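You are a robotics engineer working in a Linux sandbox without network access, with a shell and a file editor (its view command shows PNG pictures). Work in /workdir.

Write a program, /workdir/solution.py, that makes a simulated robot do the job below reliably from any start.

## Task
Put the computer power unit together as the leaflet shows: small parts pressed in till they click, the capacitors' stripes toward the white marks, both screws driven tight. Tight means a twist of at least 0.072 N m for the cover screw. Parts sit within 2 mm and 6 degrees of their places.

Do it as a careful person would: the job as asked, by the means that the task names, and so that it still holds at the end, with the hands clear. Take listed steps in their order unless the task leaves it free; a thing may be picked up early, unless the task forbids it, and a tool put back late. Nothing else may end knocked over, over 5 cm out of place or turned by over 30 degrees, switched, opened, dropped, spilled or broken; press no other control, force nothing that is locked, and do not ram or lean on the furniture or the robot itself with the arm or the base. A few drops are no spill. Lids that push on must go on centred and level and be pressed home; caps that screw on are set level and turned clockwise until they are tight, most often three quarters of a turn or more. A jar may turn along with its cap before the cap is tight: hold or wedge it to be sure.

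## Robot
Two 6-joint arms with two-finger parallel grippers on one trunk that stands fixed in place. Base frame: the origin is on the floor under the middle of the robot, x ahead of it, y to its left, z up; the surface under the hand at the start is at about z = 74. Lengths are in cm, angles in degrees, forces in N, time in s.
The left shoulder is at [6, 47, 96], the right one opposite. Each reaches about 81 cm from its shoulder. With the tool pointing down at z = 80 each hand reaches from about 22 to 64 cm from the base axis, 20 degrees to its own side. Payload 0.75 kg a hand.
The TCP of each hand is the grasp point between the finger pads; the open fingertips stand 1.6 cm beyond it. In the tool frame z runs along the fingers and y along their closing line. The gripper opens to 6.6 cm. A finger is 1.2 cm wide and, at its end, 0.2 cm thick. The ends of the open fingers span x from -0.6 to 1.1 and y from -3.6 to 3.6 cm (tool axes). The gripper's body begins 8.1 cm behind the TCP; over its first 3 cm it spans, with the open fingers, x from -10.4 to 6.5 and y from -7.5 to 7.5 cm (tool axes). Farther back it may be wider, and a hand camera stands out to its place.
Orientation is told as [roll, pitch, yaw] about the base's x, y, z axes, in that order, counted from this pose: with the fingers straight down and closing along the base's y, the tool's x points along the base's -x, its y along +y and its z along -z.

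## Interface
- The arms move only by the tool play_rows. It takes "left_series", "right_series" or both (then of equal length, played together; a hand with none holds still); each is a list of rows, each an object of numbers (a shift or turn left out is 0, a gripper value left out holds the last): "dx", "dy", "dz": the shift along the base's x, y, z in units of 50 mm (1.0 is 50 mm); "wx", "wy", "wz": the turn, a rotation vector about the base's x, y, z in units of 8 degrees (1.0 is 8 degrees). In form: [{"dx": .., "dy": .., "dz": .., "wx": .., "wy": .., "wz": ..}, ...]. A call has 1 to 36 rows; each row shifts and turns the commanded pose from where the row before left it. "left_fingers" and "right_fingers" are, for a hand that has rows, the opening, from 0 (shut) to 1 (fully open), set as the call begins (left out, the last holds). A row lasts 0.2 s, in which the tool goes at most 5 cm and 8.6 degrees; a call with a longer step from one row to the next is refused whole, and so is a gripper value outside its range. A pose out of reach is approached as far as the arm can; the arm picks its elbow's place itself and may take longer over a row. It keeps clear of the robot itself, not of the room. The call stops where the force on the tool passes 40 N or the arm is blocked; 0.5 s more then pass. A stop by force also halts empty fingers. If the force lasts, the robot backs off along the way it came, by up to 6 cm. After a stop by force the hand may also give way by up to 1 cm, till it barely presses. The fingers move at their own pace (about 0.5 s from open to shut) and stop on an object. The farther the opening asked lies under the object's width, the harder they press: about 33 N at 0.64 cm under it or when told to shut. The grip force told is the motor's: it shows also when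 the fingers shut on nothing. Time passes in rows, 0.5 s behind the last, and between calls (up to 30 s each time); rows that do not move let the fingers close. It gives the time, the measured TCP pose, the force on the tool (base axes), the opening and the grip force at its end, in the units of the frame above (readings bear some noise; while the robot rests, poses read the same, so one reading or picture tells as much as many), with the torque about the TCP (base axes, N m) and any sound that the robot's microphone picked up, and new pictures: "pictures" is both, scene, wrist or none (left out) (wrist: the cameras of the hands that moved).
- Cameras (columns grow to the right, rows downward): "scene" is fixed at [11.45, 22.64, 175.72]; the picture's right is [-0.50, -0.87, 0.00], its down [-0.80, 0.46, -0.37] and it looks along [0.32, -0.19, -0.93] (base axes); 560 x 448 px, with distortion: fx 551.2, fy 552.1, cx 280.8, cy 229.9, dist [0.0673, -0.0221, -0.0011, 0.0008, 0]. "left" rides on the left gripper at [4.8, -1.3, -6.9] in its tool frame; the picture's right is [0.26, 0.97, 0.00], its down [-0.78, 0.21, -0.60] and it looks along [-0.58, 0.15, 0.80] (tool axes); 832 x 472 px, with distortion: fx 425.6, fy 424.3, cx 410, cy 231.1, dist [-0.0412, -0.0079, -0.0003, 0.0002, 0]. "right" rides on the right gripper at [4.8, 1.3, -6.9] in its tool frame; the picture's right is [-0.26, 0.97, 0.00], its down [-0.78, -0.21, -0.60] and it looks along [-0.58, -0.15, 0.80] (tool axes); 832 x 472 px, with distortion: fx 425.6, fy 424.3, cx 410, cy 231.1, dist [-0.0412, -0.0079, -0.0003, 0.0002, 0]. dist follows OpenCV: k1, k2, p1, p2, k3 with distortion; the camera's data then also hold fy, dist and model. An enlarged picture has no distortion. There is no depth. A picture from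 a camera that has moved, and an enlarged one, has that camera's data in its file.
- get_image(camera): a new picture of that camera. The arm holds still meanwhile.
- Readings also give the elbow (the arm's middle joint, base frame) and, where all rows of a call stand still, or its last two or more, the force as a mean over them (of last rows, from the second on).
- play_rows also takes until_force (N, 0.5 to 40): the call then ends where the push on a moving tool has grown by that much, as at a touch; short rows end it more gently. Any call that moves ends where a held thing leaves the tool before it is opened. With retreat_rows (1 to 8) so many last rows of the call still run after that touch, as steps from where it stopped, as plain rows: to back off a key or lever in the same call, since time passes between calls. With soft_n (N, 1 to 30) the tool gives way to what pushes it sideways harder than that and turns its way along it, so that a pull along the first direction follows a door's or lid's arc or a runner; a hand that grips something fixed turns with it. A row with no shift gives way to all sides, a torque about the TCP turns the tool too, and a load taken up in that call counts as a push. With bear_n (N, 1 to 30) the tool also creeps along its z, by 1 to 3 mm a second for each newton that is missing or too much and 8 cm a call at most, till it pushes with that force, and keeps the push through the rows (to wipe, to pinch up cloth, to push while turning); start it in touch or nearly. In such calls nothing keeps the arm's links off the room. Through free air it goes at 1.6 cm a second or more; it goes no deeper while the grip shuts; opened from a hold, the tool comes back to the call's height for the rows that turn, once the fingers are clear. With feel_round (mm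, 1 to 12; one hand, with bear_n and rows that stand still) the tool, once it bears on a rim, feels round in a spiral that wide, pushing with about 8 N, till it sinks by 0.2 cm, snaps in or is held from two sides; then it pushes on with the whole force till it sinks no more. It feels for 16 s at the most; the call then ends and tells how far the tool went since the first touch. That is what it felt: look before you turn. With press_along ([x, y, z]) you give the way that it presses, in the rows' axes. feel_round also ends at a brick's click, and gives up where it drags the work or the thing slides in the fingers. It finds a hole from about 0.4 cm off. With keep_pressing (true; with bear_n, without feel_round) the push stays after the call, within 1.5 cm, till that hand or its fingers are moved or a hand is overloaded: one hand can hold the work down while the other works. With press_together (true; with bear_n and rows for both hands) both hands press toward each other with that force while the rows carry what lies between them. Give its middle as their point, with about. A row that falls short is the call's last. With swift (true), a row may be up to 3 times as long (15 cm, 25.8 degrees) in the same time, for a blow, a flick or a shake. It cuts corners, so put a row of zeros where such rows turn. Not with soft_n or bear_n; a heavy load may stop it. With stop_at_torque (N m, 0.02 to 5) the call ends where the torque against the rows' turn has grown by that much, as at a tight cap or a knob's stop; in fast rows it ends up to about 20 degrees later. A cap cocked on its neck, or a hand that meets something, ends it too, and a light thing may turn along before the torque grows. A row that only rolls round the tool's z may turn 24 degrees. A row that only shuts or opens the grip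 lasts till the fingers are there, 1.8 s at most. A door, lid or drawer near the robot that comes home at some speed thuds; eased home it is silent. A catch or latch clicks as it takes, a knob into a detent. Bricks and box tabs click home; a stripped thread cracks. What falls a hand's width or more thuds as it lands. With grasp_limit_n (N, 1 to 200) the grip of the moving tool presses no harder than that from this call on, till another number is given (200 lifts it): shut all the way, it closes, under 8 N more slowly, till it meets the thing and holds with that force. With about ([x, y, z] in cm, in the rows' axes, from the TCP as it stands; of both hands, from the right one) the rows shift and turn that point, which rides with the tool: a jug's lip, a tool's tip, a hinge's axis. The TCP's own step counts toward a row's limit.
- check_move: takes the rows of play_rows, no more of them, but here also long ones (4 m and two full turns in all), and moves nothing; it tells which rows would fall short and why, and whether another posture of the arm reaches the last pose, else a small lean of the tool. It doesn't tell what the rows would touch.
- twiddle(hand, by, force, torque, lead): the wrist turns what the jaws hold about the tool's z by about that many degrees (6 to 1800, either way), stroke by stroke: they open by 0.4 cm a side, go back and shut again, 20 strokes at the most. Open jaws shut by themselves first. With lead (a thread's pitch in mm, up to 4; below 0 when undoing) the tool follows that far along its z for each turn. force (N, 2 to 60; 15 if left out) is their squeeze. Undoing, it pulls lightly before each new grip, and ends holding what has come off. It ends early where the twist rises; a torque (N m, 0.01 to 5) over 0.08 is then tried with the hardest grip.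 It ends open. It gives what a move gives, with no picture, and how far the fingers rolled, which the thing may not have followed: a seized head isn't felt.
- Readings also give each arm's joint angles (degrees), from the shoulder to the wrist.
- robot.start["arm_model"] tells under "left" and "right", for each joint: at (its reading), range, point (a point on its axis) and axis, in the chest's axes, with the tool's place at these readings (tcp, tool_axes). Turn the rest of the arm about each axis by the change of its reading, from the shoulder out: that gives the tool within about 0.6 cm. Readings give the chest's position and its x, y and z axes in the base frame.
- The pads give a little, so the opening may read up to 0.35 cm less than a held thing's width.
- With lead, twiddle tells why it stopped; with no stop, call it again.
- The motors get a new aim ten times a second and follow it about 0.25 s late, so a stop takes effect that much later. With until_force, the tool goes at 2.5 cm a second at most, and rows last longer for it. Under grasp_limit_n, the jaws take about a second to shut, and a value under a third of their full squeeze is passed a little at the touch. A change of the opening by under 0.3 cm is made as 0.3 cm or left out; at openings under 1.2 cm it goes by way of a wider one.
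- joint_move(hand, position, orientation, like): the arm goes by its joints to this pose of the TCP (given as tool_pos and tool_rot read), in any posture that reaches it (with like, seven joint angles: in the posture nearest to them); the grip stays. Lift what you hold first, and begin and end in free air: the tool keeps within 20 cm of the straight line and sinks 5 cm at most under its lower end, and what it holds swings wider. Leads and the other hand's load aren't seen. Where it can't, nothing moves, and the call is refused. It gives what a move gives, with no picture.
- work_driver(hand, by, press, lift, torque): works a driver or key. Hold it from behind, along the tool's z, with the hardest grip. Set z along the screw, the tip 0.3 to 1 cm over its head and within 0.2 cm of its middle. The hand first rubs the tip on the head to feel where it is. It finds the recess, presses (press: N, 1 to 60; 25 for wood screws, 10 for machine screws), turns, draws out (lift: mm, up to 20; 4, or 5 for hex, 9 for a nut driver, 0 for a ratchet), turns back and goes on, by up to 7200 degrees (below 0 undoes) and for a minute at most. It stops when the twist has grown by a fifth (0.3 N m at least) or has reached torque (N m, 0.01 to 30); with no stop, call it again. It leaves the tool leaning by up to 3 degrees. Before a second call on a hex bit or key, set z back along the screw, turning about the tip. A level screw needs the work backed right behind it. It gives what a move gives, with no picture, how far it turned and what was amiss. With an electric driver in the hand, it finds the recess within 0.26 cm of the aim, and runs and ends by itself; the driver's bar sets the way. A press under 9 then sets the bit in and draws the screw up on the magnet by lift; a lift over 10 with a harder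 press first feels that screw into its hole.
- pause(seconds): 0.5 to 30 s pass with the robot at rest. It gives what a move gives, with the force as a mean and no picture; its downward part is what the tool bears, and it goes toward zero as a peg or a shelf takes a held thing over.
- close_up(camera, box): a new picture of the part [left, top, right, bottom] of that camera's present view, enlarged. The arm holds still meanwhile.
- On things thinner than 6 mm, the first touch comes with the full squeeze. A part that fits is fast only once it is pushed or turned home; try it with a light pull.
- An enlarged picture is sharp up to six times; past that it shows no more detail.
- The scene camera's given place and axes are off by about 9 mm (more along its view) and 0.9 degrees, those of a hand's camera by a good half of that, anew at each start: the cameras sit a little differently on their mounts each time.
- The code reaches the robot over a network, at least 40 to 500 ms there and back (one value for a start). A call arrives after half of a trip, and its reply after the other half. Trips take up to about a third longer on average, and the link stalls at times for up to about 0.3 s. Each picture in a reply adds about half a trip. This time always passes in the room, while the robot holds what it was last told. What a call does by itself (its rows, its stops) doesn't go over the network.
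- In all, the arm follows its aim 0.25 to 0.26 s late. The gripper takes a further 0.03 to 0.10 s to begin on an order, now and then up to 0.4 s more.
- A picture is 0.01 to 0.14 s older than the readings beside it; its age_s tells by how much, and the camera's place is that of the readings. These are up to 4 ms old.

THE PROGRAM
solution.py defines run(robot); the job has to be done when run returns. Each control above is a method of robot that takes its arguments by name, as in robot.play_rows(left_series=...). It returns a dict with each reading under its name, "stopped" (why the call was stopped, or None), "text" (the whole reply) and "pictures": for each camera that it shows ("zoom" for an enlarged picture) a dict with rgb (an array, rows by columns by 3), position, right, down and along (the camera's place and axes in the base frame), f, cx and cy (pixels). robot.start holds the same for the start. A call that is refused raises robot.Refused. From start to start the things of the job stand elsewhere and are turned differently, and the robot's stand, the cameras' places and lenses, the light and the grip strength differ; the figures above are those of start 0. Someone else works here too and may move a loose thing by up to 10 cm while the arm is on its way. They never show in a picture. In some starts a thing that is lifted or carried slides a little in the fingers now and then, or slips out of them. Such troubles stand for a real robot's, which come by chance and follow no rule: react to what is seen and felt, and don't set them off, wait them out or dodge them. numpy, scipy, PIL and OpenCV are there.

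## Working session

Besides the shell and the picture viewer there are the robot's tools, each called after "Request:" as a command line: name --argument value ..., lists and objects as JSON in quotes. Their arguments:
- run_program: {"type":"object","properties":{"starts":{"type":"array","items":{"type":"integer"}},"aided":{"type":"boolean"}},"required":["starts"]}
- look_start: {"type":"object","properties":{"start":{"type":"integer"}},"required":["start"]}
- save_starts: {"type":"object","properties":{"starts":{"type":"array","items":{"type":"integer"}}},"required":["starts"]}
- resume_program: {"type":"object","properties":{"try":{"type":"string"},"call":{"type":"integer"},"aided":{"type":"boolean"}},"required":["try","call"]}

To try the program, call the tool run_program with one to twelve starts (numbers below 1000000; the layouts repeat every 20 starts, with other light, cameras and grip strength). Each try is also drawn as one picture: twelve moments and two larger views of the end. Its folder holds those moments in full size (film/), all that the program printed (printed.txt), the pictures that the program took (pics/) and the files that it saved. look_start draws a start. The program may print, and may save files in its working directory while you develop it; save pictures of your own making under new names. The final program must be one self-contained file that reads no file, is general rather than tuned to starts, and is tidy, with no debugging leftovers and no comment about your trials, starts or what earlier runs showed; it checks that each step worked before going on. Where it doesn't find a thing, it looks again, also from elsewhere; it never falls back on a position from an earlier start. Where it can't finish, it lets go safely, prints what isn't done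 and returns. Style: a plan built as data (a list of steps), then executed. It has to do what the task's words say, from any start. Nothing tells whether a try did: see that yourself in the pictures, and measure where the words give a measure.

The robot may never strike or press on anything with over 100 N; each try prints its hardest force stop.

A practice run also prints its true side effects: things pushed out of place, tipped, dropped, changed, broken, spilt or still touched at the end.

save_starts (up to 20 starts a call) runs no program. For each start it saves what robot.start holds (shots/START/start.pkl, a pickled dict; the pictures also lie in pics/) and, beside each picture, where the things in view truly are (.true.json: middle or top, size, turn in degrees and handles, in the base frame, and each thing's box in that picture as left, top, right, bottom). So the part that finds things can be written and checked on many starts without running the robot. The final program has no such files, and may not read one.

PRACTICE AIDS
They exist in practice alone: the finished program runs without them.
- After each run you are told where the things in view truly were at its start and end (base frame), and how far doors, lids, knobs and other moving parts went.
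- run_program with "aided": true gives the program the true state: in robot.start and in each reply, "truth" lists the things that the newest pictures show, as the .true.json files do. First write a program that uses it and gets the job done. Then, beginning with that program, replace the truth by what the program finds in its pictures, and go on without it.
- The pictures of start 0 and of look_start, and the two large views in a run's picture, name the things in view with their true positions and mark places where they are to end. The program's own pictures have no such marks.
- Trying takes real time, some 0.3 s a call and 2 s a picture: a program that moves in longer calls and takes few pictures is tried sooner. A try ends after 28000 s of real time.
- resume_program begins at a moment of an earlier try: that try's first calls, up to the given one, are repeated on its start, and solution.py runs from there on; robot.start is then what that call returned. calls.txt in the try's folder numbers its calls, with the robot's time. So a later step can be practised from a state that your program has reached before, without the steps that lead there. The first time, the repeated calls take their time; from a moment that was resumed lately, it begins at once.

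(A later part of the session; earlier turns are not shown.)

```bash
cd /workdir && cat src/j_moving.py
```

```text
# ---------------------------------------------------------------- moving

PARKED = pose((28, 48, 110), tool_rotation(0))


def for_side(tool, side):
    """A pose of the left hand in the base frame, mirrored where it is for the right one."""
    mirror = np.diag([1, SIDES[side], 1, 1])
    return mirror @ tool @ mirror


def swing_high(arm, tool):
    """Go to a pose in the base frame that lies high over the table, before anything is known."""
    raised = arm.kinematics.backward(shifted(arm.reading, max(0.0, 106 - arm.reading[2, 3]) * Z))
    raised = raised if np.isfinite(raised).all() else arm.joints - (0, 10, 0, 0, 0, 0)
    if not arm.follow([*arch(arm.joints, raised, 0), *arch(raised, arm.kinematics.backward(for_side(tool, arm.side)), 3)]):
        raise Trouble(f'the {arm.side} arm cannot move freely')


def carry_to(scene, arm, goal, opening=None):
    """Take a hand, and what it holds, to a pose by a way that is clear."""
    outline, hold = hand_outline(arm.opening), scene.hold
    if opening is not None:
        outline = np.vstack([outline, hand_outline(opening)[:2 * len(FINGER)]])
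    if hold and hold.arm is arm:
        mesh = MESHES[kind_of(hold.name)]
        points = carry(hold.in_hand(), surface_points(mesh, int(45 * mesh.radius))[0])
        outline = np.vstack([outline, np.c_[points, np.ones(len(points))]])
    path = way_to(arm, goal, scene.terrain(arm), outline)
    if path is None:
        raise Trouble(f'the {arm.side} hand finds no clear way')
    fingers = {} if opening is None else {arm.side + '_fingers': min(opening / FULL_OPENING, 1.0)}
    stretching = np.flatnonzero(np.diff([joints[2] < 50 for joints in path], prepend=arm.joints[2] < 50))
    for leg in np.split(path, stretching[:1]):
        if len(leg) and not arm.follow(list(leg), **fingers):
            raise Trouble(f'the {arm.side} hand was stopped on its way')


def park(scene, arm):
    if norm(gap(arm.reading, for_side(PARKED, arm.side))[:3]) > 8:
        carry_to(scene, arm, arm.ends()[0] @ for_side(PARKED, arm.side))


def travel(scene, arm, goal, opening=None):
    """Take a hand to a pose once the other hand has left the bench."""
    for other in scene.arms.values():
        if other is not arm:
            park(scene, other)
    carry_to(scene, arm, goal, opening)


def tip_error(arm, goal, point):
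    """The step that is left to the goal, for a point given in the tool's axes."""
    return gap(arm.tool() @ pose(point), goal @ pose(point))


def glide(arm, goal, pace=0.5):
    """Move the hand straight to a pose nearby; tells whether nothing stopped it."""
    return arm.follow(straight(arm, arm.tool(), goal, pace))


def inch(arm, step, point, shoulder, rows=1, **options):
    """Make a small step with the wrist, which is finest, and with the shoulder if told; the other joints stay stuck."""
    used, weights = [1, 3, 4, 5][not shoulder:], np.array([1, 1, 1 if shoulder else 0.1, 0.02, 0.02, 0.05])
    effect, change = lever(arm.tool()[:3, :3] @ point) @ arm.jacobian(), np.zeros(6)
    change[used] = np.linalg.lstsq(effect[:, used] * weights[:, None], step * weights, rcond=None)[0]
    return arm.follow([arm.joints + change * (k + 1) / rows for k in range(rows)], fine=True, **options)


def lower(arm, goal, point, rows=4):
    """Let a point of the hand down to a goal that it may touch something on the way to."""
    return inch(arm, tip_error(arm, goal, point), point, True, rows, touching=True)


def trim(arm, goal, point, tolerance, height=0.25):
    """Bring a point of the hand to its goal, within a tolerance sideways and another in height."""
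    for _ in range(10):
        error = tip_error(arm, goal, point)
        if norm(error[:2]) > 0.6 or abs(error[2]) > 1.5 or norm(error[3:]) > 2.0:
            glide(arm, goal)
        elif norm(error[:2]) > tolerance or abs(error[2]) > height:
            inch(arm, 0.85 * error, point, abs(error[2]) > height, 1 + int(abs(error[2]) / 0.3))
        else:
            break


def bearing(arm, point, force, joints=None):
    """The lead of the joints that makes a point of the hand push down with a force."""
    effect = lever(arm.tool(joints)[:3, :3] @ point) @ arm.jacobian(joints)
    return -np.degrees(effect[2]) * force / 100 / STIFFNESS


def touch_down(arm, goal, point):
    """Let a point of the hand down in short steps till it bears on something; tells whether it got as low as a goal first.

    A step that stalls is followed by a plain push, since more steps would drag the point sideways.
    """
    left, force = -tip_error(arm, goal, point)[2], 0.0
    while left > 0.05 and force <= 5.0:
        if force:
            arm.follow([arm.joints], True, bearing(arm, point, force)[None], fine=True)
        else:
            inch(arm, np.r_[-np.clip(left, 0.15, 0.25) * Z, 0, 0, 0], point, True, touching=True)
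        before, left = left, -tip_error(arm, goal, point)[2]
        force = 0.0 if before - left > 0.09 else force + 2.5
    return left < 0.15


def press(arm, point, most):
    """Push down with a point of the hand, harder and harder, till a snap is heard. The wrist is kept from yielding.

    The robot stops a push at 40 N, so the hardest ones are short.
    """
    start, lead, stiffening = arm.joints, arm.lead - arm.push, np.zeros(6)
    for force in (5, 10, 15, 20, 25, 30, 42, 54):
        if force > most or arm.clicked:
            break
        resting = start + lead
        pushing = resting + bearing(arm, point, force) + stiffening
        arm.play([pushing] * 3 if force <= 30 else [resting] * 3 + [pushing] * 2 + [resting])
        stiffening += (start - arm.joints) * (0, 0, 0, 1, 1, 0) * (force <= 30)
    arm.play([arm.joints + lead] * 2)
    arm.push = np.zeros(6)


# ---------------------------------------------------------------- looking round

OVERVIEWS = [pose((25, 20, 113), tool_rotation(-15, -10)), pose((30, 16, 112), tool_rotation(-5, -5))]
SURVEY_SPOTS = {'left': [(7, 30), (-8, 28), (10, 8), (-9, 6)], 'right': [(-9, -6), (10, -8), (9, -30), (-7, -22)]}
PARTS = ['board', 'cover', 'fan', 'capacitor 1', 'capacitor 2', 'choke', 'card', 'fuse', 'screw 1', 'screw 2']
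VIEW_ROTATIONS = np.array([tool_rotation(yaw, lean, roll) for yaw in range(-180, 180, 20)
                           for lean in (-36, -24, -12, 0, 12, 24, 36) for roll in (-15, 0, 15)])
NUDGED = spread_of(0.06, 0.06, 0.03, 0.7, 0.7, 1.5)


def poses_with(point, target):
    """Tool poses of many rotations that bring a point of the hand to a target."""
    tools = np.tile(np.eye(4), (len(VIEW_ROTATIONS), 1, 1))
    tools[:, :3, :3], tools[:, :3, 3] = VIEW_ROTATIONS, target - VIEW_ROTATIONS @ point
    return tools


def viewpoints(scene, arm, target, distance, slants):
    """For each slant, the handiest poses from which a hand's camera sees a point from about that way."""
    terrain, ray = scene.terrain(arm), unit(FINGERTIP - arm.mount[:3, 3])
    tools = poses_with(arm.mount[:3, 3] + distance * ray, target)
    joints = arm.joints_for(tools)
    cost = strain(joints) + 0.004 * np.abs(joints - arm.joints).sum(1)
    fine = np.flatnonzero(np.isfinite(cost))
    fine = fine[(terrain.clearance(tools[fine], hand_outline(FULL_OPENING), 3) > 0)
                & (terrain.forearm_clearance(arm, joints[fine]) > 0)]
    tools = tools[fine]
    cost = cost[fine] + 12 * ~scene.terrain(arm, ['driver']).in_sight((tools @ arm.mount)[:, :3, 3], target)
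    choices = []
    for slant in slants:
        total = cost + (np.degrees(np.arccos(np.clip(-tools[:, :3, :3] @ ray @ unit(slant), -1, 1))) / 18)**2
        choices += [(total[k], arm, tools[k]) for k in np.argsort(total)[:4]]
    return choices


def go_and_see(scene, arms, target, distance, slants=(Z,)):
    """Bring the handiest of these hands to where it sees a point; returns that arm, or None."""
    choices = [choice for arm in arms for choice in viewpoints(scene, arm, np.asarray(target, float), distance, slants)]
    for _, arm, tool in sorted(choices, key=lambda choice: choice[0]):
        if arm.may_reach(arm.joints_for(tool)):
            travel(scene, arm, tool, FULL_OPENING)
            return arm
    return None


def take_stock(scene, arm, fit):
    """Forget the loose parts that a wide view shows to be gone, and look in it for those that are missing."""
    if not scene.registered(fit):
        return
    for name in PARTS:
        share, count = fit.support(name)
        if count > 25 and share < 0.3 and scene.beliefs[name].parent == 'world':
            scene.forget(name)
    given_up = set()
    for name in PARTS:
        if name not in scene.beliefs and kind_of(name) not in given_up and not spot_part(scene, arm, fit.views[0], name):
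            given_up.add(kind_of(name))


def look_down(scene, arms, spot, distance=27, slant=Z):
    arm = go_and_see(scene, arms, spot, distance, [slant])
    if arm:
        take_stock(scene, arm, scene.look(arm))
    return arm


def get_bearings(scene):
    """Calibrate each hand's camera high over the bench, find the bench with it, and look the bench over."""
    swing_high(scene.arms['right'], PARKED)
    for arm in scene.arms.values():
        for tool in OVERVIEWS:
            swing_high(arm, tool)
            try:
                fit = scene.register(arm, scene.calibrate_camera(arm))
                break
            except Trouble:
                if tool is OVERVIEWS[-1]:
                    raise
        take_stock(scene, arm, fit)
        for spot in SURVEY_SPOTS[arm.side]:
            look_down(scene, [arm], (*spot, 0))
        park(scene, arm)


def top_of(scene, name):
    """The middle of a part's top, where it is or was last seen."""
    place, mesh = scene.pose_of(name) if name in scene.beliefs else scene.last_seen[name], MESHES[kind_of(name)]
    return np.r_[carry(place, mesh.middle)[:2], carry(place, mesh.points)[:, 2].max() - 0.3]


def find(scene, name):
    """Make sure from above that a part is where it was; if it or a tall part has gone, search the bench."""
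    def lost():
        return sorted({name, *TALL_PARTS} - set(scene.beliefs))

    near = top_of(scene, name) if name in scene.beliefs or name in scene.last_seen else np.zeros(3)
    near[2] = near[2] * (name in scene.beliefs)
    arm = look_down(scene, scene.arms.values(), near)
    if arm and name in scene.beliefs and norm(top_of(scene, name) - near) < 1 and not is_big(kind_of(name)):
        with contextlib.suppress(Trouble):
            see_resting(scene, arm, name, False)
    spots = sorted(corners((-10, 1, 12), range(-32, 33, 13), [0]), key=lambda spot: norm(spot - near))
    for slant, spot in itertools.product((Z, Z + 0.5 * Y), spots):
        if not lost():
            return
        look_down(scene, scene.arms.values(), spot, 25, slant)
    if lost():
        raise Trouble(f'the {lost()[0]} is not to be found')


def see_resting(scene, arm, name, wide=True):
    """Look at a part that lies free, and make sure that it is still there."""
    scene.loosen(name, NUDGED)
    fit = scene.look(arm, scene.outline_of(name, 2.0), wide, name)
    if fit.support(name)[0] < 0.5:
        scene.lose_track(name)
        raise Trouble(f'the {name} is not where it was')
    return fit


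def examine(scene, name):
    """Look at the marked face of a fan or capacitor, to tell which way round it is."""
    face = scene.pose_of(name)[:3, 1 if name == 'fan' else 2]
    slants = [Z] if abs(face[2]) > 0.7 else [Z + face, Z - face]
    for distance in (15, 19, 23):
        arm = go_and_see(scene, scene.arms.values(), top_of(scene, name), distance + MESHES[kind_of(name)].radius, slants)
        views = see_resting(scene, arm, name).views if arm else None
        place = facing_shown(scene, views[-1], name) if arm else None
        if place is not None:
            scene.put(name, scene.beliefs[name].parent, place, (0.08, 0.08, 0.08, 2, 2, 2))
            scene.adopt(arm, scene.fit(arm, views).refine(5, 4))
            return
    raise Trouble(f'no picture shows which way round the {name} is')
```

```bash
cd /workdir && for s in 45 53; do echo == $s; grep -n "Setback" runs/044_start$s/trace.txt | head -2; n=$(grep -n "Setback" runs/044_start$s/trace.txt | head -1 | cut -d: -f1); sed -n "$((n-22)),$((n+8))p" runs/044_start$s/trace.txt | cut -c1-230; done
```

```text
== 45
38:Setback: the board does not come up.
102:Setback: the board is not to be found.
  [53 t101] travel right (-9.48 -8.64 18.81|-4 -155 -20) q [39 38 60 26 93 42] cpu 0.1
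  [54 t101] look rw reg 0.83/781 pic 29
  [57 t108] travel right (7.07 -8.17 18.70|-111 -125 -40) q [ 34  44  49  16  66 114] cpu 0.1
  [58 t108] look rw reg 0.81/558 pic 30
  [61 t114] travel right (9.65 -33.74 18.45|-117 -98 -38) q [ 3 33 72 36 73 94] cpu 0.1
  [62 t114] look rw reg 0.82/152 pic 31
  [64 t121] travel right (-6.97 -20.59 18.78|-1 -155 -0) q [ 32  35  66  12 104  34] cpu 0.1
  [65 t121] look rw reg 0.85/289 pic 32
SNAP s0 call 66
Done: look the bench over.
SNAP s1 call 66
Done: have the screws within reach.
  [68 t134] travel left (4.42 19.95 23.27|59 -149 31) q [21 34 59 26 86 65] cpu 0.1
  [69 t134] look lw reg 0.82/444 pic 33
  [72 t137] PLAN board left lean 22>23 w2.9 final True to (1.00 0.65 1.08|-0 -0 -0) cpu 0
  [73 t141] travel left (5.98 16.94 8.72|114 -115 23) q [ 25  43  70  22  59 106] cpu 0.1
  [75 t141] look lwz reg 0.72/760 board 0.70/1571 (4.98 17.14 1.40|0 -0 -0) pic 35
  [76 t145] trim left [-0.02  0.01 -0.29 -0.19 -0.15 -0.23]
  [77 t145] look lz reg 0.75/373 board 0.71/764 (4.98 17.15 1.42|0 -0 -0) pic 36
  [77 t145] trim left [ 0.02  0.01  0.   -0.11 -0.14 -0.19]
  [78 t148] trim left [ 0.02  0.07 -0.08 -0.15 -0.03 -0.07]
  [80 t154] PLAY left False: stopped in row 10 (left hand): the held thing left the tool; the commanded pose is now the measured one
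Setback: the board does not come up.
  [81 t155] FORGET board
  [83 t159] travel left (6.60 17.99 17.61|125 -105 26) q [ 25  34  68  20  66 120] cpu 0.1
  [84 t159] look lw reg 0.65/555 pic 37
  [86 t162] travel left (2.43 20.17 16.12|103 -123 22) q [23 31 78 23 68 97] cpu 0.1
  [87 t162] look lw reg 0.63/606 pic 38
  [89 t166] travel left (9.70 21.00 16.00|110 -125 40) q [20 34 74 23 55 94] cpu 0.1
  [90 t166] look lw reg 0.65/470 pic 39
  [92 t170] travel left (-0.88 8.80 15.57|85 -139 36) q [36 32 78 25 55 89] cpu 0.1
== 53
40:Setback: the left hand was stopped on its way.
104:Setback: the board is not to be found.
  [54 t103] travel right (9.00 -9.65 18.16|-59 -149 -31) q [34 35 66 28 71 75] cpu 0.1
  [55 t103] look rw reg 0.84/526 pic 30
  [57 t107] travel right (11.42 -29.01 17.98|-79 -137 -17) q [14 28 79 23 81 74] cpu 0.1
  [58 t107] look rw reg 0.86/267 pic 31
  [60 t112] travel right (-6.33 -19.58 17.97|-1 -156 -1) q [40 19 93 16 86 42] cpu 0.1
  [61 t112] look rw reg 0.87/383 pic 32
SNAP s0 call 62
Done: look the bench over.
SNAP s1 call 62
Done: have the screws within reach.
  [64 t125] travel left (6.09 19.92 25.10|4 -155 20) q [ 26  30  62  22 101  28] cpu 0.1
  [65 t125] look lw reg 0.79/441 pic 33
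  [68 t127] PLAN board left lean 0>0 w2.9 final True to (1.01 0.66 1.08|-0 -0 -0) cpu 0
  [69 t133] travel left (5.95 16.59 8.86|-127 127 -0) q [ 40  33  85  -2  61 126] cpu 0.1
  [71 t133] look lwz reg 0.78/837 board 0.76/1723 (4.95 17.10 1.42|0 0 -0) pic 35
  [72 t138] trim left [-0.06  0.08 -0.4   0.31  0.6  -0.2 ]
  [73 t138] look lz reg 0.78/392 board 0.74/865 (4.95 17.10 1.43|0 -0 -0) pic 36
  [82 t153] trim left [ 0.04  0.04 -0.    0.25  0.21  0.02]
  [83 t156] trim left [-0.   -0.09  0.01 -0.4  -0.05 -0.01]
  [86 t160] look lz reg 0.77/344 board 0.70/840 (4.71 17.37 3.62|3 1 -1) ray [-0.09  0.43 -0.9 ] pic 37
  [86 t160] picked board opening 2.97
  [87 t164] PLAY left False: stopped in row 4 (left hand): the held thing left the tool; the commanded pose is now the measured one
Setback: the left hand was stopped on its way.
  [88 t165] FORGET board
  [90 t168] travel left (7.15 14.73 19.59|124 -105 26) q [ 33  19  89  19  56 121] cpu 0.1
  [91 t168] look lw reg 0.65/818 pic 38
  [93 t172] travel left (3.13 20.40 17.95|124 -105 27) q [ 30   9 107  22  50 113] cpu 0.1
  [94 t172] look lw reg 0.65/607 pic 39
  [96 t176] travel left (-1.39 7.76 17.68|111 -124 39) q [ 50  14 102  11  37 122] cpu 0.1
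  [97 t176] look lw reg 0.67/816 pic 40
  [99 t180] travel left (9.61 19.56 17.79|134 -107 43) q [ 31  14 103  10  36 123] cpu 0.1
```

View /workdir/runs/044_start45/film.png

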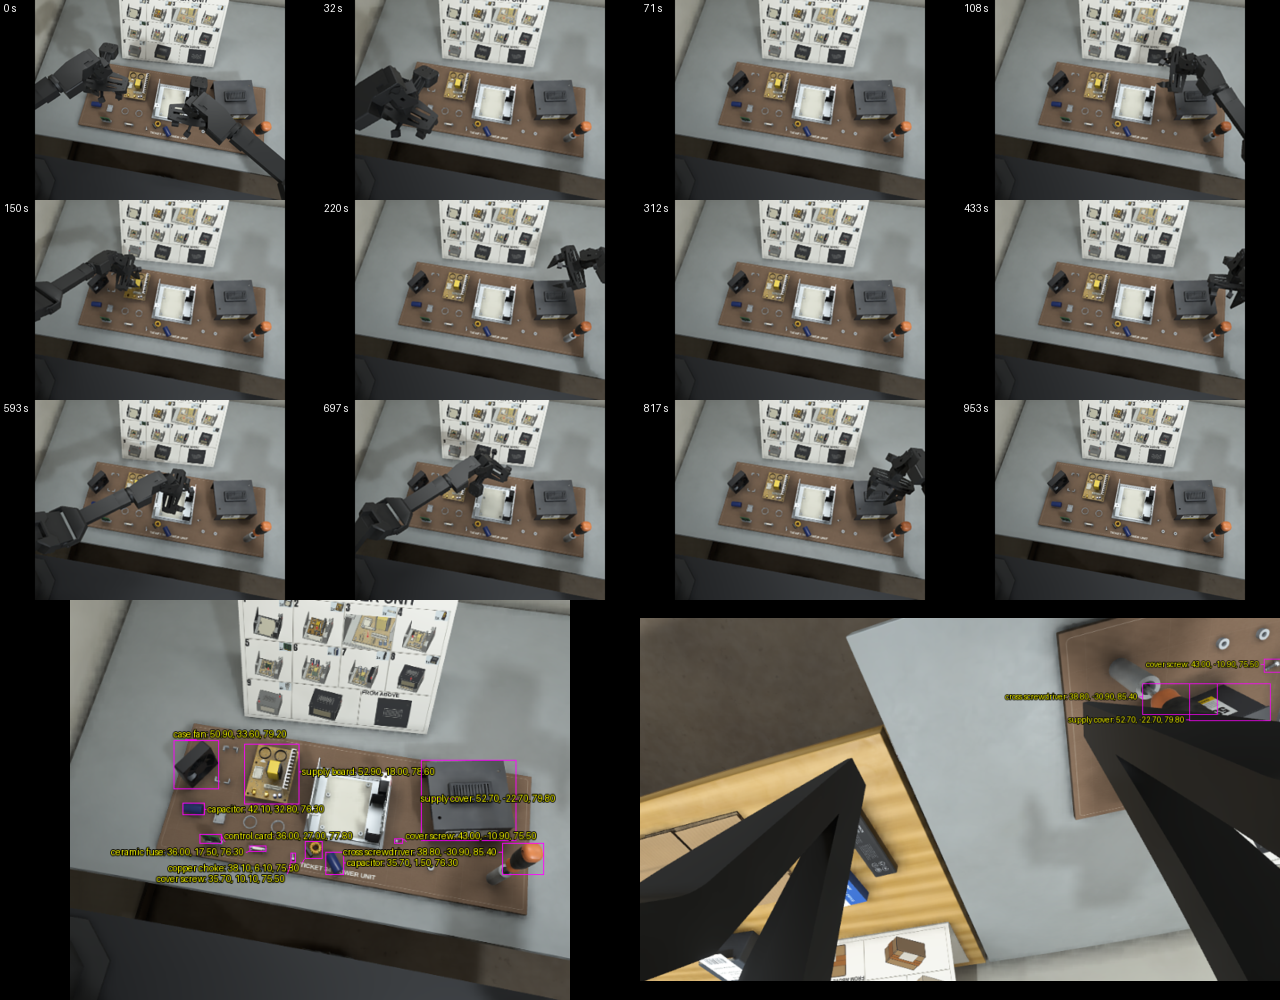

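```bash
cd /workdir && cat src/h_search.py && cat src/g_scene.py
```

```text
# ---------------------------------------------------------------- finding loose parts


def lying(kind, rotation):
    """The pose in which a part rests on the bench, turned like this, with its middle over the origin."""
    points, middle = MESHES[kind].points @ rotation.T, rotation @ MESHES[kind].middle
    return pose((-middle[0], -middle[1], -points[:, 2].min()), rotation)


UPRIGHT = np.eye(3)
END_FOR_END = pose((0, 0, 4.0), turn(180 * X))
LETTERING = (-13.0, 0.8, 8.5)
# The paint that gives each loose part away, and the ways in which it can rest.
LOOSE = {
    'cover': ('slate', [lying('cover', UPRIGHT)]),
    'fan': ('black', [lying('fan', UPRIGHT)]),
    'capacitor': ('blue', [lying('capacitor', turn(-90 * Y)), lying('capacitor', UPRIGHT)]),
    'choke': ('copper', [lying('choke', turn(94 * X)), lying('choke', UPRIGHT)]),
    'screw': ('zinc', [lying('screw', turn(80 * X))]),
    'board': ('ochre', [lying('board', UPRIGHT)]),
    'fuse': ('ivory', [lying('fuse', UPRIGHT)]),
    'card': ('green', [lying('card', turn(-90 * Y))]),
}
TONE_WIDTHS = {'brown': (0.4, 0.1, 0.04), 'copper': (0.45, 0.35, 0.16), 'blue': (0.45, 0.25, 0.09),
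               'orange': (0.6, 0.3, 0.12), 'black': (0.5, 0.11, 0.04), 'slate': (0.55, 0.11, 0.04)}
Sighting = namedtuple('Sighting', 'match area support edges belief')


def is_big(kind):
    return MESHES[kind].radius > 4


def has_paint(indices, *paints):
    return np.isin(indices, [list(PAINTS).index(paint) for paint in paints])


def widened(mask, size):
    return cv2.dilate(mask.astype(np.uint8), np.ones((size, size), np.uint8)) > 0


class Evidence:
    """How much better than the bare bench or table each paint explains the pixels of a view."""

    def __init__(self, drawing, poses):
        self.view, self.poses, self.maps = drawing.view, poses, {}
        ground = self.view.on_level(poses, np.indices(drawing.paint.shape)[::-1].transpose(1, 2, 0), 0.0)
        beyond = np.maximum(np.abs(ground[..., 0]) - 15, np.abs(ground[..., 1]) - 38)
        bench, brown = has_paint(drawing.paint, 'brown', 'line'), tones(PAINTS['brown'][:3])
        table = has_paint(drawing.paint, 'table') & (beyond < 18) & (ground[..., 0] > -15)
        self.bare = ~widened(~(bench | table), 5) & ~widened(drawing.hidden, 15)
        reddish = np.abs(self.view.tones[..., 1] - 0.43) < 0.24
        self.tones = self.view.tones + brown - self.usual(self.view.tones, bench & reddish, brown + 0.2 * X)
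        grey = self.usual(self.tones, table & (beyond < 5) & (self.tones[..., 0] > brown[0]), tones((175, 175, 170)))
        self.ground = np.where(bench, self.likelihood('brown'), self.likeness(grey, (0.25, 0.1, 0.04)))
        printed = (np.abs(ground[..., 0] - LETTERING[0]) < LETTERING[1]) & (np.abs(ground[..., 1]) < LETTERING[2])
        self.weights = np.float32(self.bare * np.where(printed, 0.4, 1.0))

    def usual(self, image, region, default):
        values = image[region & self.bare][::7]
        return np.median(values, 0) if len(values) > 70 else default

    def likeness(self, tone, widths):
        misses = (self.tones - tone) / np.float32(widths)
        return np.log(np.exp(-0.5 * np.einsum('ijk,ijk->ij', misses, misses)) + 0.03)

    def likelihood(self, paint):
        return self.likeness(tones(PAINTS[paint][:3]), TONE_WIDTHS.get(paint, (0.7, 0.13, 0.05)))

    def of(self, paint):
        """From -1, where a pixel is surely bare, to 1, where it surely has this paint."""
        if paint not in self.maps:
            self.maps[paint] = np.float32(np.clip((self.likelihood(paint) - self.ground) / 2.5, -1, 1) * self.weights)
        return self.maps[paint]

    def hot_spots(self, kind, rest, count):
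        """Places on the bench where much of a part's main paint shows, in patches rather than in thin lines."""
        mesh = MESHES[kind]
        height = carry(rest, mesh.middle)[2] * (1.2 if is_big(kind) else 1.0)
        ground = corners(np.arange(-16, 16, 0.1), np.arange(-40, 41, 0.1), [height]).reshape(320, -1, 3)
        pixels = self.view.project(self.poses, ground)
        seen = np.maximum(look_up(self.of(LOOSE[kind][0]), pixels), -0.2) * self.view.holds(pixels)
        patches = cv2.morphologyEx(seen, cv2.MORPH_OPEN, cv2.getStructuringElement(cv2.MORPH_ELLIPSE, (5, 5)))
        heat = cv2.GaussianBlur(0.3 * seen + 0.7 * patches, (0, 0), 3.4 * mesh.radius)
        spots = []
        for _ in range(count):
            _, peak, _, (column, row) = cv2.minMaxLoc(heat)
            if peak > 0.08:
                spots.append(ground[row, column] * (1, 1, 0))
            cv2.circle(heat, (column, row), int(12 * mesh.radius), -1, -1)
        return spots

    def cover(self, kind, places):
        """For each of a stack of poses: how much of a part's outline has its paints, in square cm."""
        mesh = MESHES[kind]
        points, face, area = surface_points(mesh, 260)
        local = inverse(self.view.camera(self.poses)) @ places
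        turned = np.swapaxes(local[:, :3, :3], 1, 2)
        points = points @ turned + local[:, None, :3, 3]
        facing = -np.einsum('ijk,ijk->ij', mesh.normals[face] @ turned, points) / np.linalg.norm(points, axis=2)
        pixels = self.view.pixels(points)
        total = np.zeros(len(places))
        for paint in np.unique(mesh.paint[face]):
            mine = mesh.paint[face] == paint
            seen = look_up(self.of(list(PAINTS)[paint]), pixels[:, mine]) * self.view.holds(pixels[:, mine])
            total += area * (seen * np.maximum(facing[:, mine], 0)).sum(1)
        return total

    def best_place(self, kind, rest, spot, yaws):
        """The pose near a spot in which a part best fills what shows there."""
        reach, yaws = 0.6 * MESHES[kind].radius, np.asarray(yaws, float)
        for sweep in (12.0, 4.0, 0.0):
            shifts = spot + corners(*[np.linspace(-reach, reach, 7)] * 2, [0])
            places = np.repeat([pose(rotation=turn(yaw * Z)) @ rest for yaw in yaws], len(shifts), 0)
            places[:, :3, 3] += np.tile(shifts, (len(yaws), 1))
            scores = self.cover(kind, places)
            best = int(np.argmax(scores))
            spot, reach = shifts[best % len(shifts)], reach / 3
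            yaws = yaws[best // len(shifts)] + np.linspace(-sweep, sweep, 7)
        return places[best]


def agreement(fit, evidence, name):
    """How well a part's paints show inside its outline and stop there (up to 1), and its area in square cm."""
    def mean(values, region):
        return values[region].sum() / max(evidence.weights[region].sum(), 1)

    drawing = next(drawing for drawing in fit.drawings if drawing.view is evidence.view)
    mine = drawing.owner == [body.frame for body in drawing.bodies].index(name)
    if not mine.any():
        return 0.0, 0.0
    shown = sum(evidence.of(list(PAINTS)[paint]) * (drawing.paint == paint) for paint in np.unique(drawing.paint[mine]))
    inside, outside = (cv2.distanceTransform(np.uint8(mask), cv2.DIST_L2, 3) * drawing.depth[mine].mean() / drawing.view.f
                       for mask in (mine, ~mine))
    spill = mean(evidence.of(LOOSE[kind_of(name)][0]), (outside > 0.15) & (outside < 0.6))
    area = np.square(drawing.depth[mine & evidence.bare] / drawing.view.f).sum()
    return mean(shown, inside > 0.07) - max(spill + 0.45, 0), float(area)


def resting_doubt(kind):
    return (1, 1, 0.04, 0.3, 0.3, 8) if is_big(kind) else (0.3, 0.3, 0.06, 4, 4, 10)


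def evidence_in(scene, view, without=()):
    poses = scene.poses()
    return Evidence(Drawing(view, scene.bodies(without), poses), poses)


def sightings(scene, evidence, name, rest, spot):
    """The ways in which a part may rest near a spot, each fitted to the picture, the best first."""
    kind, found = kind_of(name), []
    others = [body._replace(blind=body.frame != 'world') for body in scene.bodies([name])]
    for yaws in np.arange(0, 180 if kind == 'cover' else 360, 15).reshape(2, -1):
        place = evidence.best_place(kind, rest, spot, yaws)
        belief = Belief(name, 'world', place, spread_of(*resting_doubt(kind)))
        fit = Fit([evidence.view], others + [Body(MESHES[kind], name)], {**evidence.poses, name: place}, [belief])
        if is_big(kind):
            fit.search(name, spread_of(1, 1, 0.01, 0.1, 0.1, 8), (8, 4), 600).refine(8)
        fit.refine(5, 3)
        match, area = agreement(fit, evidence, name)
        found.append(Sighting(match, area, *fit.support(name), fit.belief(name)))
    return sorted(found, key=merit, reverse=True)


def merit(sighting):
    return sighting.match * sighting.area * sighting.support


def plausible(sighting, kind, strict):
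    """Whether a sighting is worth a closer look or, if strict, can be believed. Print on the bench is much like a screw."""
    middle = carry(sighting.belief.mean, MESHES[kind].middle)
    area, match, support, edges = (0.45, 0.75 if kind == 'screw' else 0.58, 0.66, 24) if strict else (0.2, 0.4, 0.5, 6)
    return (sighting.area > area * MESHES[kind].radius**2 * (0.5 if is_big(kind) else 1.0) and sighting.match > match
            and sighting.support > support and sighting.edges > edges and abs(middle[0]) < 17 and abs(middle[1]) < 42)


def spot_part(scene, arm, view, name):
    """Look for a missing part in a view, and confirm it enlarged; tells whether it was found."""
    kind, evidence = kind_of(name), evidence_in(scene, view)
    rests = LOOSE[kind][1]
    hunches = [sightings(scene, evidence, name, rest, spot)[0] for rest in rests
               for spot in evidence.hot_spots(kind, rest, 2 if is_big(kind) else 4)]
    tried = []
    for hunch in sorted(hunches, key=merit, reverse=True):
        spot = carry(hunch.belief.mean, MESHES[kind].middle) * (1, 1, 0)
        if not plausible(hunch, kind, False) or any(norm(spot - other) < 1.5 for other in tried):
            continue
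        tried.append(spot)
        close = evidence_in(scene, scene.view(arm, scene.outline_of(name, 2.0, hunch.belief.mean)))
        best = max((sightings(scene, close, name, rest, spot)[0] for rest in rests), key=merit)
        if plausible(best, kind, True):
            scene.beliefs[name] = best.belief._replace(spread=best.belief.spread + spread_of(0.15, 0.15, 0.02, 0.5, 0.5, 1))
            return True
    return False


def facing_shown(scene, view, name):
    """The pose of a fan or capacitor, turned round where its marks say so; None if no marked face is in sight."""
    place = scene.pose_of(name)
    eye = carry(inverse(place), view.camera(scene.poses())[:3, 3]) - MESHES[kind_of(name)].middle
    circle = np.array([turn(angle * Z) @ -X for angle in range(0, 360, 4)])

    def shades(points):
        pixels = view.project(scene.poses(), carry(place, points))
        return look_up(view.tones, pixels) if view.holds(pixels, 3).all() else None

    if kind_of(name) == 'fan':
        hub = shades(0.8 * circle @ turn(90 * X) + (0, math.copysign(1.3, eye[1]), 4.05))
        if hub is None or abs(unit(eye)[1]) < 0.35:
            return None
        return place if (np.median(hub[:, 1]) > 0.6) == (eye[1] > 0) else place @ pose(rotation=turn(180 * Z))
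    if eye[2] < 0:
        place, eye = place @ END_FOR_END, eye * (1, -1, -1)
    rim, disc = shades(0.92 * circle + 4 * Z), shades(0.45 * circle + 4 * Z)
    if rim is None or unit(eye - 2 * Z)[2] < 0.35:
        return None
    pale = sum(np.roll(rim[:, 0] + 0.5 * rim[:, 1], k) for k in range(-5, 6)) / 11
    if pale.max() - np.median(pale) + np.median(disc[:, 1]) - np.median(rim[:, 1]) < 0.65:
        return place @ END_FOR_END
    return place @ pose(rotation=turn(4 * np.argmax(pale) * Z))
# ---------------------------------------------------------------- what is where

MESHES = {name: Mesh(solids) for name, solids in dict(
    bench=bench_solids(), case=case_solids(), board=board_solids(), fuse=fuse_solids(), choke=choke_solids(),
    card=card_solids(), capacitor=capacitor_solids(), fan=fan_solids(), cover=cover_solids(), screw=screw_solids(),
    driver=driver_solids(), finger=finger_solids(), finger2=mirrored(finger_solids()), knuckle=knuckle_solids(),
    knuckle2=mirrored(knuckle_solids())).items()}
LEAFLET = Mesh([solid for k in range(26) for solid in box((17 + 0.5 * k, 40), (-34, 34), (-1.2, k), 'white')])
TRUNK = Mesh(box((-5, 17.2), (-62, 62), (70, 83.5), 'black'))
UNSEEN = Mesh(box((-15, 15), (-38, 42), (0, 9.3), 'black'))
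ELBOW_ROOM = Mesh(post(0, 0, 8.0, (-8, 8), 'black'))
BENCH_HEIGHT = 75.2
TALL_PARTS = {'board', 'fan', 'cover'}

# Where the kit's holders keep their parts, and how closely.
HELD_READY = {
    'case': (pose((1, 0, 0)), (0.06, 0.06, 0.01, 0.05, 0.05, 0.5)),
    'board': (pose((6, 17.1, 1.36)), (0.1, 0.1, 0.03, 0.3, 0.3, 1)),
    'fuse': (pose((-11.5, 17, 1.1)), (0.03, 0.05, 0.03, 1, 0.1, 1)),
    'card': (pose((-11.5, 26.5, 0.3)), (0.08, 0.05, 0.03, 1, 3, 2)),
    'driver': (pose((*DRIVER_STAND, 0)), (0.3, 0.3, 0.1, 3, 3, 0.1)),
}
LEAST_DOUBT = spread_of(0.01, 0.01, 0.01, 0.1, 0.1, 0.1)


def kind_of(name):
    return name.split()[0]


def finger_bodies(frame, opening, blind):
    return [Body(MESHES[name + suffix], frame, pose(sign * opening / 2 * Y), blind or name == 'knuckle')
            for name in ('finger', 'knuckle') for suffix, sign in (('', 1), ('2', -1))]


def locate_bench(views):
    """The pose of the work board in the base frame: the oblong that covers the most brown."""
    xs, ys = np.arange(-10, 110, 0.5), np.arange(-70, 80, 0.5)
    ground = np.stack(np.broadcast_arrays(xs[:, None], ys, BENCH_HEIGHT), -1)
    votes = np.zeros(ground.shape[:2], np.float32)
    for view in views:
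        lit, hues = view.tones[..., 0] > 3.45, view.tones[..., 1:]
        hues = hues - np.median(hues[lit & (hues[..., 0] < np.median(hues[lit][:, 0]))], 0)
        brown = np.square((hues - (0.42, 0.04)) / (0.13, 0.05)).sum(-1) < 2.4
        pixels = view.project({'base': np.eye(4)}, ground)
        votes += look_up(np.float32(brown - 0.5 * (lit & (hues[..., 0] < 0.2))), pixels) * view.holds(pixels)
    around = corners(*[np.arange(-45, 45.1, 0.5)] * 2, [0]).reshape(181, 181, 3)
    best = []
    for yaw in range(-12, 13, 2):
        outside = (np.abs(around @ turn(yaw * Z)[:, :2]) - (15, 38)).max(-1)
        shape = np.float32(2.0 * (outside < 0) - (outside < 4))
        _, score, _, (column, row) = cv2.minMaxLoc(cv2.filter2D(votes, -1, shape, borderType=cv2.BORDER_CONSTANT))
        best.append((score, xs[row], ys[column], yaw))
    _, x, y, yaw = max(best)
    return pose((x, y, BENCH_HEIGHT), turn(yaw * Z))


class Scene:
    """Beliefs about the parts, kept true by the pictures of the hand cameras."""

    def __init__(self, robot):
        self.robot = robot
        self.arms = {side: Arm(robot, side) for side in SIDES}
        self.beliefs = {name: Belief(name, 'world', place, spread_of(*doubt)) for name, (place, doubt) in HELD_READY.items()}
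        self.last_seen, self.hold = {}, None

    def pose_of(self, name):
        if name in self.beliefs:
            return self.pose_of(self.beliefs[name].parent) @ self.beliefs[name].mean
        return self.arms[name].tool() if name in self.arms else np.eye(4)

    def poses(self):
        return {name: self.pose_of(name) for name in ['world', *self.arms, *self.beliefs]}

    def bodies(self, without=()):
        return [Body(MESHES['bench'], 'world')] + [
            Body(MESHES[kind_of(name)], name) for name in self.beliefs if name not in without]

    def put(self, name, parent, place, doubt):
        """Believe that a part lies at this place in the world and from now on rides on parent."""
        self.beliefs[name] = Belief(name, parent, inverse(self.pose_of(parent)) @ place, spread_of(*doubt))

    def forget(self, name):
        self.last_seen[name] = self.pose_of(name)
        del self.beliefs[name]

    def lose_track(self, name):
        """Forget a part that lay loose on the bench, so that it is searched for."""
        if kind_of(name) in LOOSE and self.beliefs[name].parent == 'world' and (
                name not in HELD_READY or norm(gap(self.pose_of(name), HELD_READY[name][0])[:3]) > 1):
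            self.forget(name)

    def loosen(self, name, spread):
        """Allow that a part has shifted since it was last seen."""
        self.beliefs[name] = self.beliefs[name]._replace(spread=self.beliefs[name].spread + spread)

    def terrain(self, arm, without=(), added=()):
        held = [name for name, belief in self.beliefs.items() if belief.parent in self.arms]
        things = [(body.mesh, self.pose_of(body.frame)) for body in self.bodies([*held, *without])]
        things += [(LEAFLET, np.eye(4)), (TRUNK, arm.ends()[0])] + [(UNSEEN, np.eye(4))] * bool(TALL_PARTS - set(self.beliefs))
        other = self.arms.get(self.beliefs['driver'].parent, arm)
        if other is not arm and 'driver' not in without:
            things += [(ELBOW_ROOM, pose(point)) for point in other.spine()]
        return Terrain([*things, *added])

    def view(self, arm, around=None):
        """A new picture from a hand's camera, enlarged to take in some points if they are given."""
        if around is None:
            picture = self.robot.get_image(camera=arm.side)['pictures'][arm.side]
        else:
            picture = self.robot.close_up(camera=arm.side, box=self.zoom_box(arm, around))['pictures']['zoom']
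        arm.crept(arm.locate, camera_pose(picture) @ inverse(arm.told_mount))
        fingers = [body for hand in self.arms.values() for body in finger_bodies(hand.side, hand.gape(), True)]
        return View(picture, arm.side, arm.mount, fingers)

    def zoom_box(self, arm, points):
        wide = self.robot.start['pictures'][arm.side]
        size = np.array(wide['rgb'].shape[1::-1])
        local = carry(inverse(arm.tool() @ arm.mount), points)
        pixels = wide['f'] * local[:, :2] / np.maximum(local[:, 2:], 2.0) + (wide['cx'], wide['cy'])
        low, high = np.clip(pixels.min(0), 0, size), np.clip(pixels.max(0), 0, size)
        half = size / 2 * np.clip(((high - low) / size).max(), 0.25, 1.0)
        middle = np.clip((low + high) / 2, half, size - half)
        return [int(value) for value in (*(middle - half), *(middle + half))]

    def fit(self, arm, views):
        return Fit(views, self.bodies(), self.poses(), [arm.belief(), *self.beliefs.values()])

    def adopt(self, arm, fit):
        arm.learn(fit.belief(arm.side))
        for name, old in self.beliefs.items():
            new = fit.belief(name, old.parent)
            self.beliefs[name] = new._replace(spread=new.spread + LEAST_DOUBT * (np.diag(new.spread) < 0.98 * np.diag(old.spread)))

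    def look(self, arm, around=None, wide=True, focus=None, enough=0.55):
        """Bring the beliefs in line with new pictures: a wide one, and one enlarged around some points.

        The part in focus is searched for more widely unless a large enough share of its edges is found.
        """
        views = [self.view(arm)] if wide else []
        if around is not None:
            views.append(self.view(arm, around))
        fit, doubt = self.fit(arm, views), arm.belief().spread
        if np.trace(doubt[:3, :3]) > 0.3**2:
            fit.search(arm.side, doubt, (8, 4))
        fit.refine(10, 6, 4)
        if not self.registered(fit):
            fit = self.fit(arm, views).search(arm.side, 9 * doubt, (8, 4)).refine(10, 6, 4)
        if focus and fit.support(focus)[0] < enough:
            axes = both(fit.poses[self.beliefs[focus].parent])
            slack = 16 * axes @ self.beliefs[focus].spread @ axes.T
            again = Fit(views, fit.bodies, fit.poses, fit.beliefs).search(focus, slack, (12, 6)).refine(8, 5, 4)
            fit = again if again.support(focus)[0] > fit.support(focus)[0] + 0.1 else fit
        if self.registered(fit):
            self.adopt(arm, fit)
        return fit

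    @staticmethod
    def registered(fit):
        share, count = fit.support('world', *fit.riders('case'))
        return share > 0.5 or count < 40

    def outline_of(self, name, margin=0.0, place=None):
        """The corners of a box around a part."""
        points = MESHES[kind_of(name)].points
        return carry(self.pose_of(name) if place is None else place, corners(*zip(points.min(0) - margin, points.max(0) + margin)))

    def calibrate_camera(self, arm):
        """Find where a camera sits on its hand from how the fingers show; returns a view with open fingers."""
        views = []
        for opening in (1.2, 2.6, 4.4, FULL_OPENING):
            arm.set_opening(opening)
            picture = self.robot.get_image(camera=arm.side)['pictures'][arm.side]
            views.append(View(picture, 'camera', np.eye(4), finger_bodies('hand', arm.opening, False)))
        belief = Belief('camera', 'hand', arm.mount, spread_of(0.5, 0.5, 0.5, 0.5, 0.5, 0.5))
        fit = Fit(views, [], {'hand': np.eye(4), 'camera': arm.mount}, [belief])
        fit.search('camera', belief.spread, (12, 6)).refine(20, 10, 6, 4)
        if fit.support()[0] < 0.6:
            raise Trouble(f'the {arm.side} camera does not show its fingers clearly')
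        arm.mount = fit.poses['camera']
        return picture

    def register(self, arm, picture):
        """Find the work board in an arm's first picture, and with it the arm's place in the world."""
        own = View(picture, 'base', arm.reading @ arm.mount)
        fixed = self.robot.get_image(camera='scene')['pictures']['scene']
        fixed = View(fixed, 'base', camera_pose(fixed))
        stands = [other.ends()[0] for other in self.arms.values() if other.errors.any()]
        stands += [inverse(locate_bench(views)) for views in ([own], [own, fixed], [fixed])]
        view, tries = View(picture, arm.side, arm.mount, finger_bodies(arm.side, arm.opening, True)), []
        for arm.stand in stands:
            fit = self.fit(arm, [view]).search(arm.side, arm.belief().spread, (16, 8, 4)).refine(12, 8, 5, 4)
            tries.append((fit.support()[0] * (fit.support()[1] > 150), arm.stand, fit))
            if tries[-1][0] > 0.7:
                break
        support, arm.stand, fit = max(tries, key=lambda entry: entry[0])
        if support < 0.58:
            raise Trouble(f'the {arm.side} camera does not show the work board')
        self.adopt(arm, fit)
        return fit
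```

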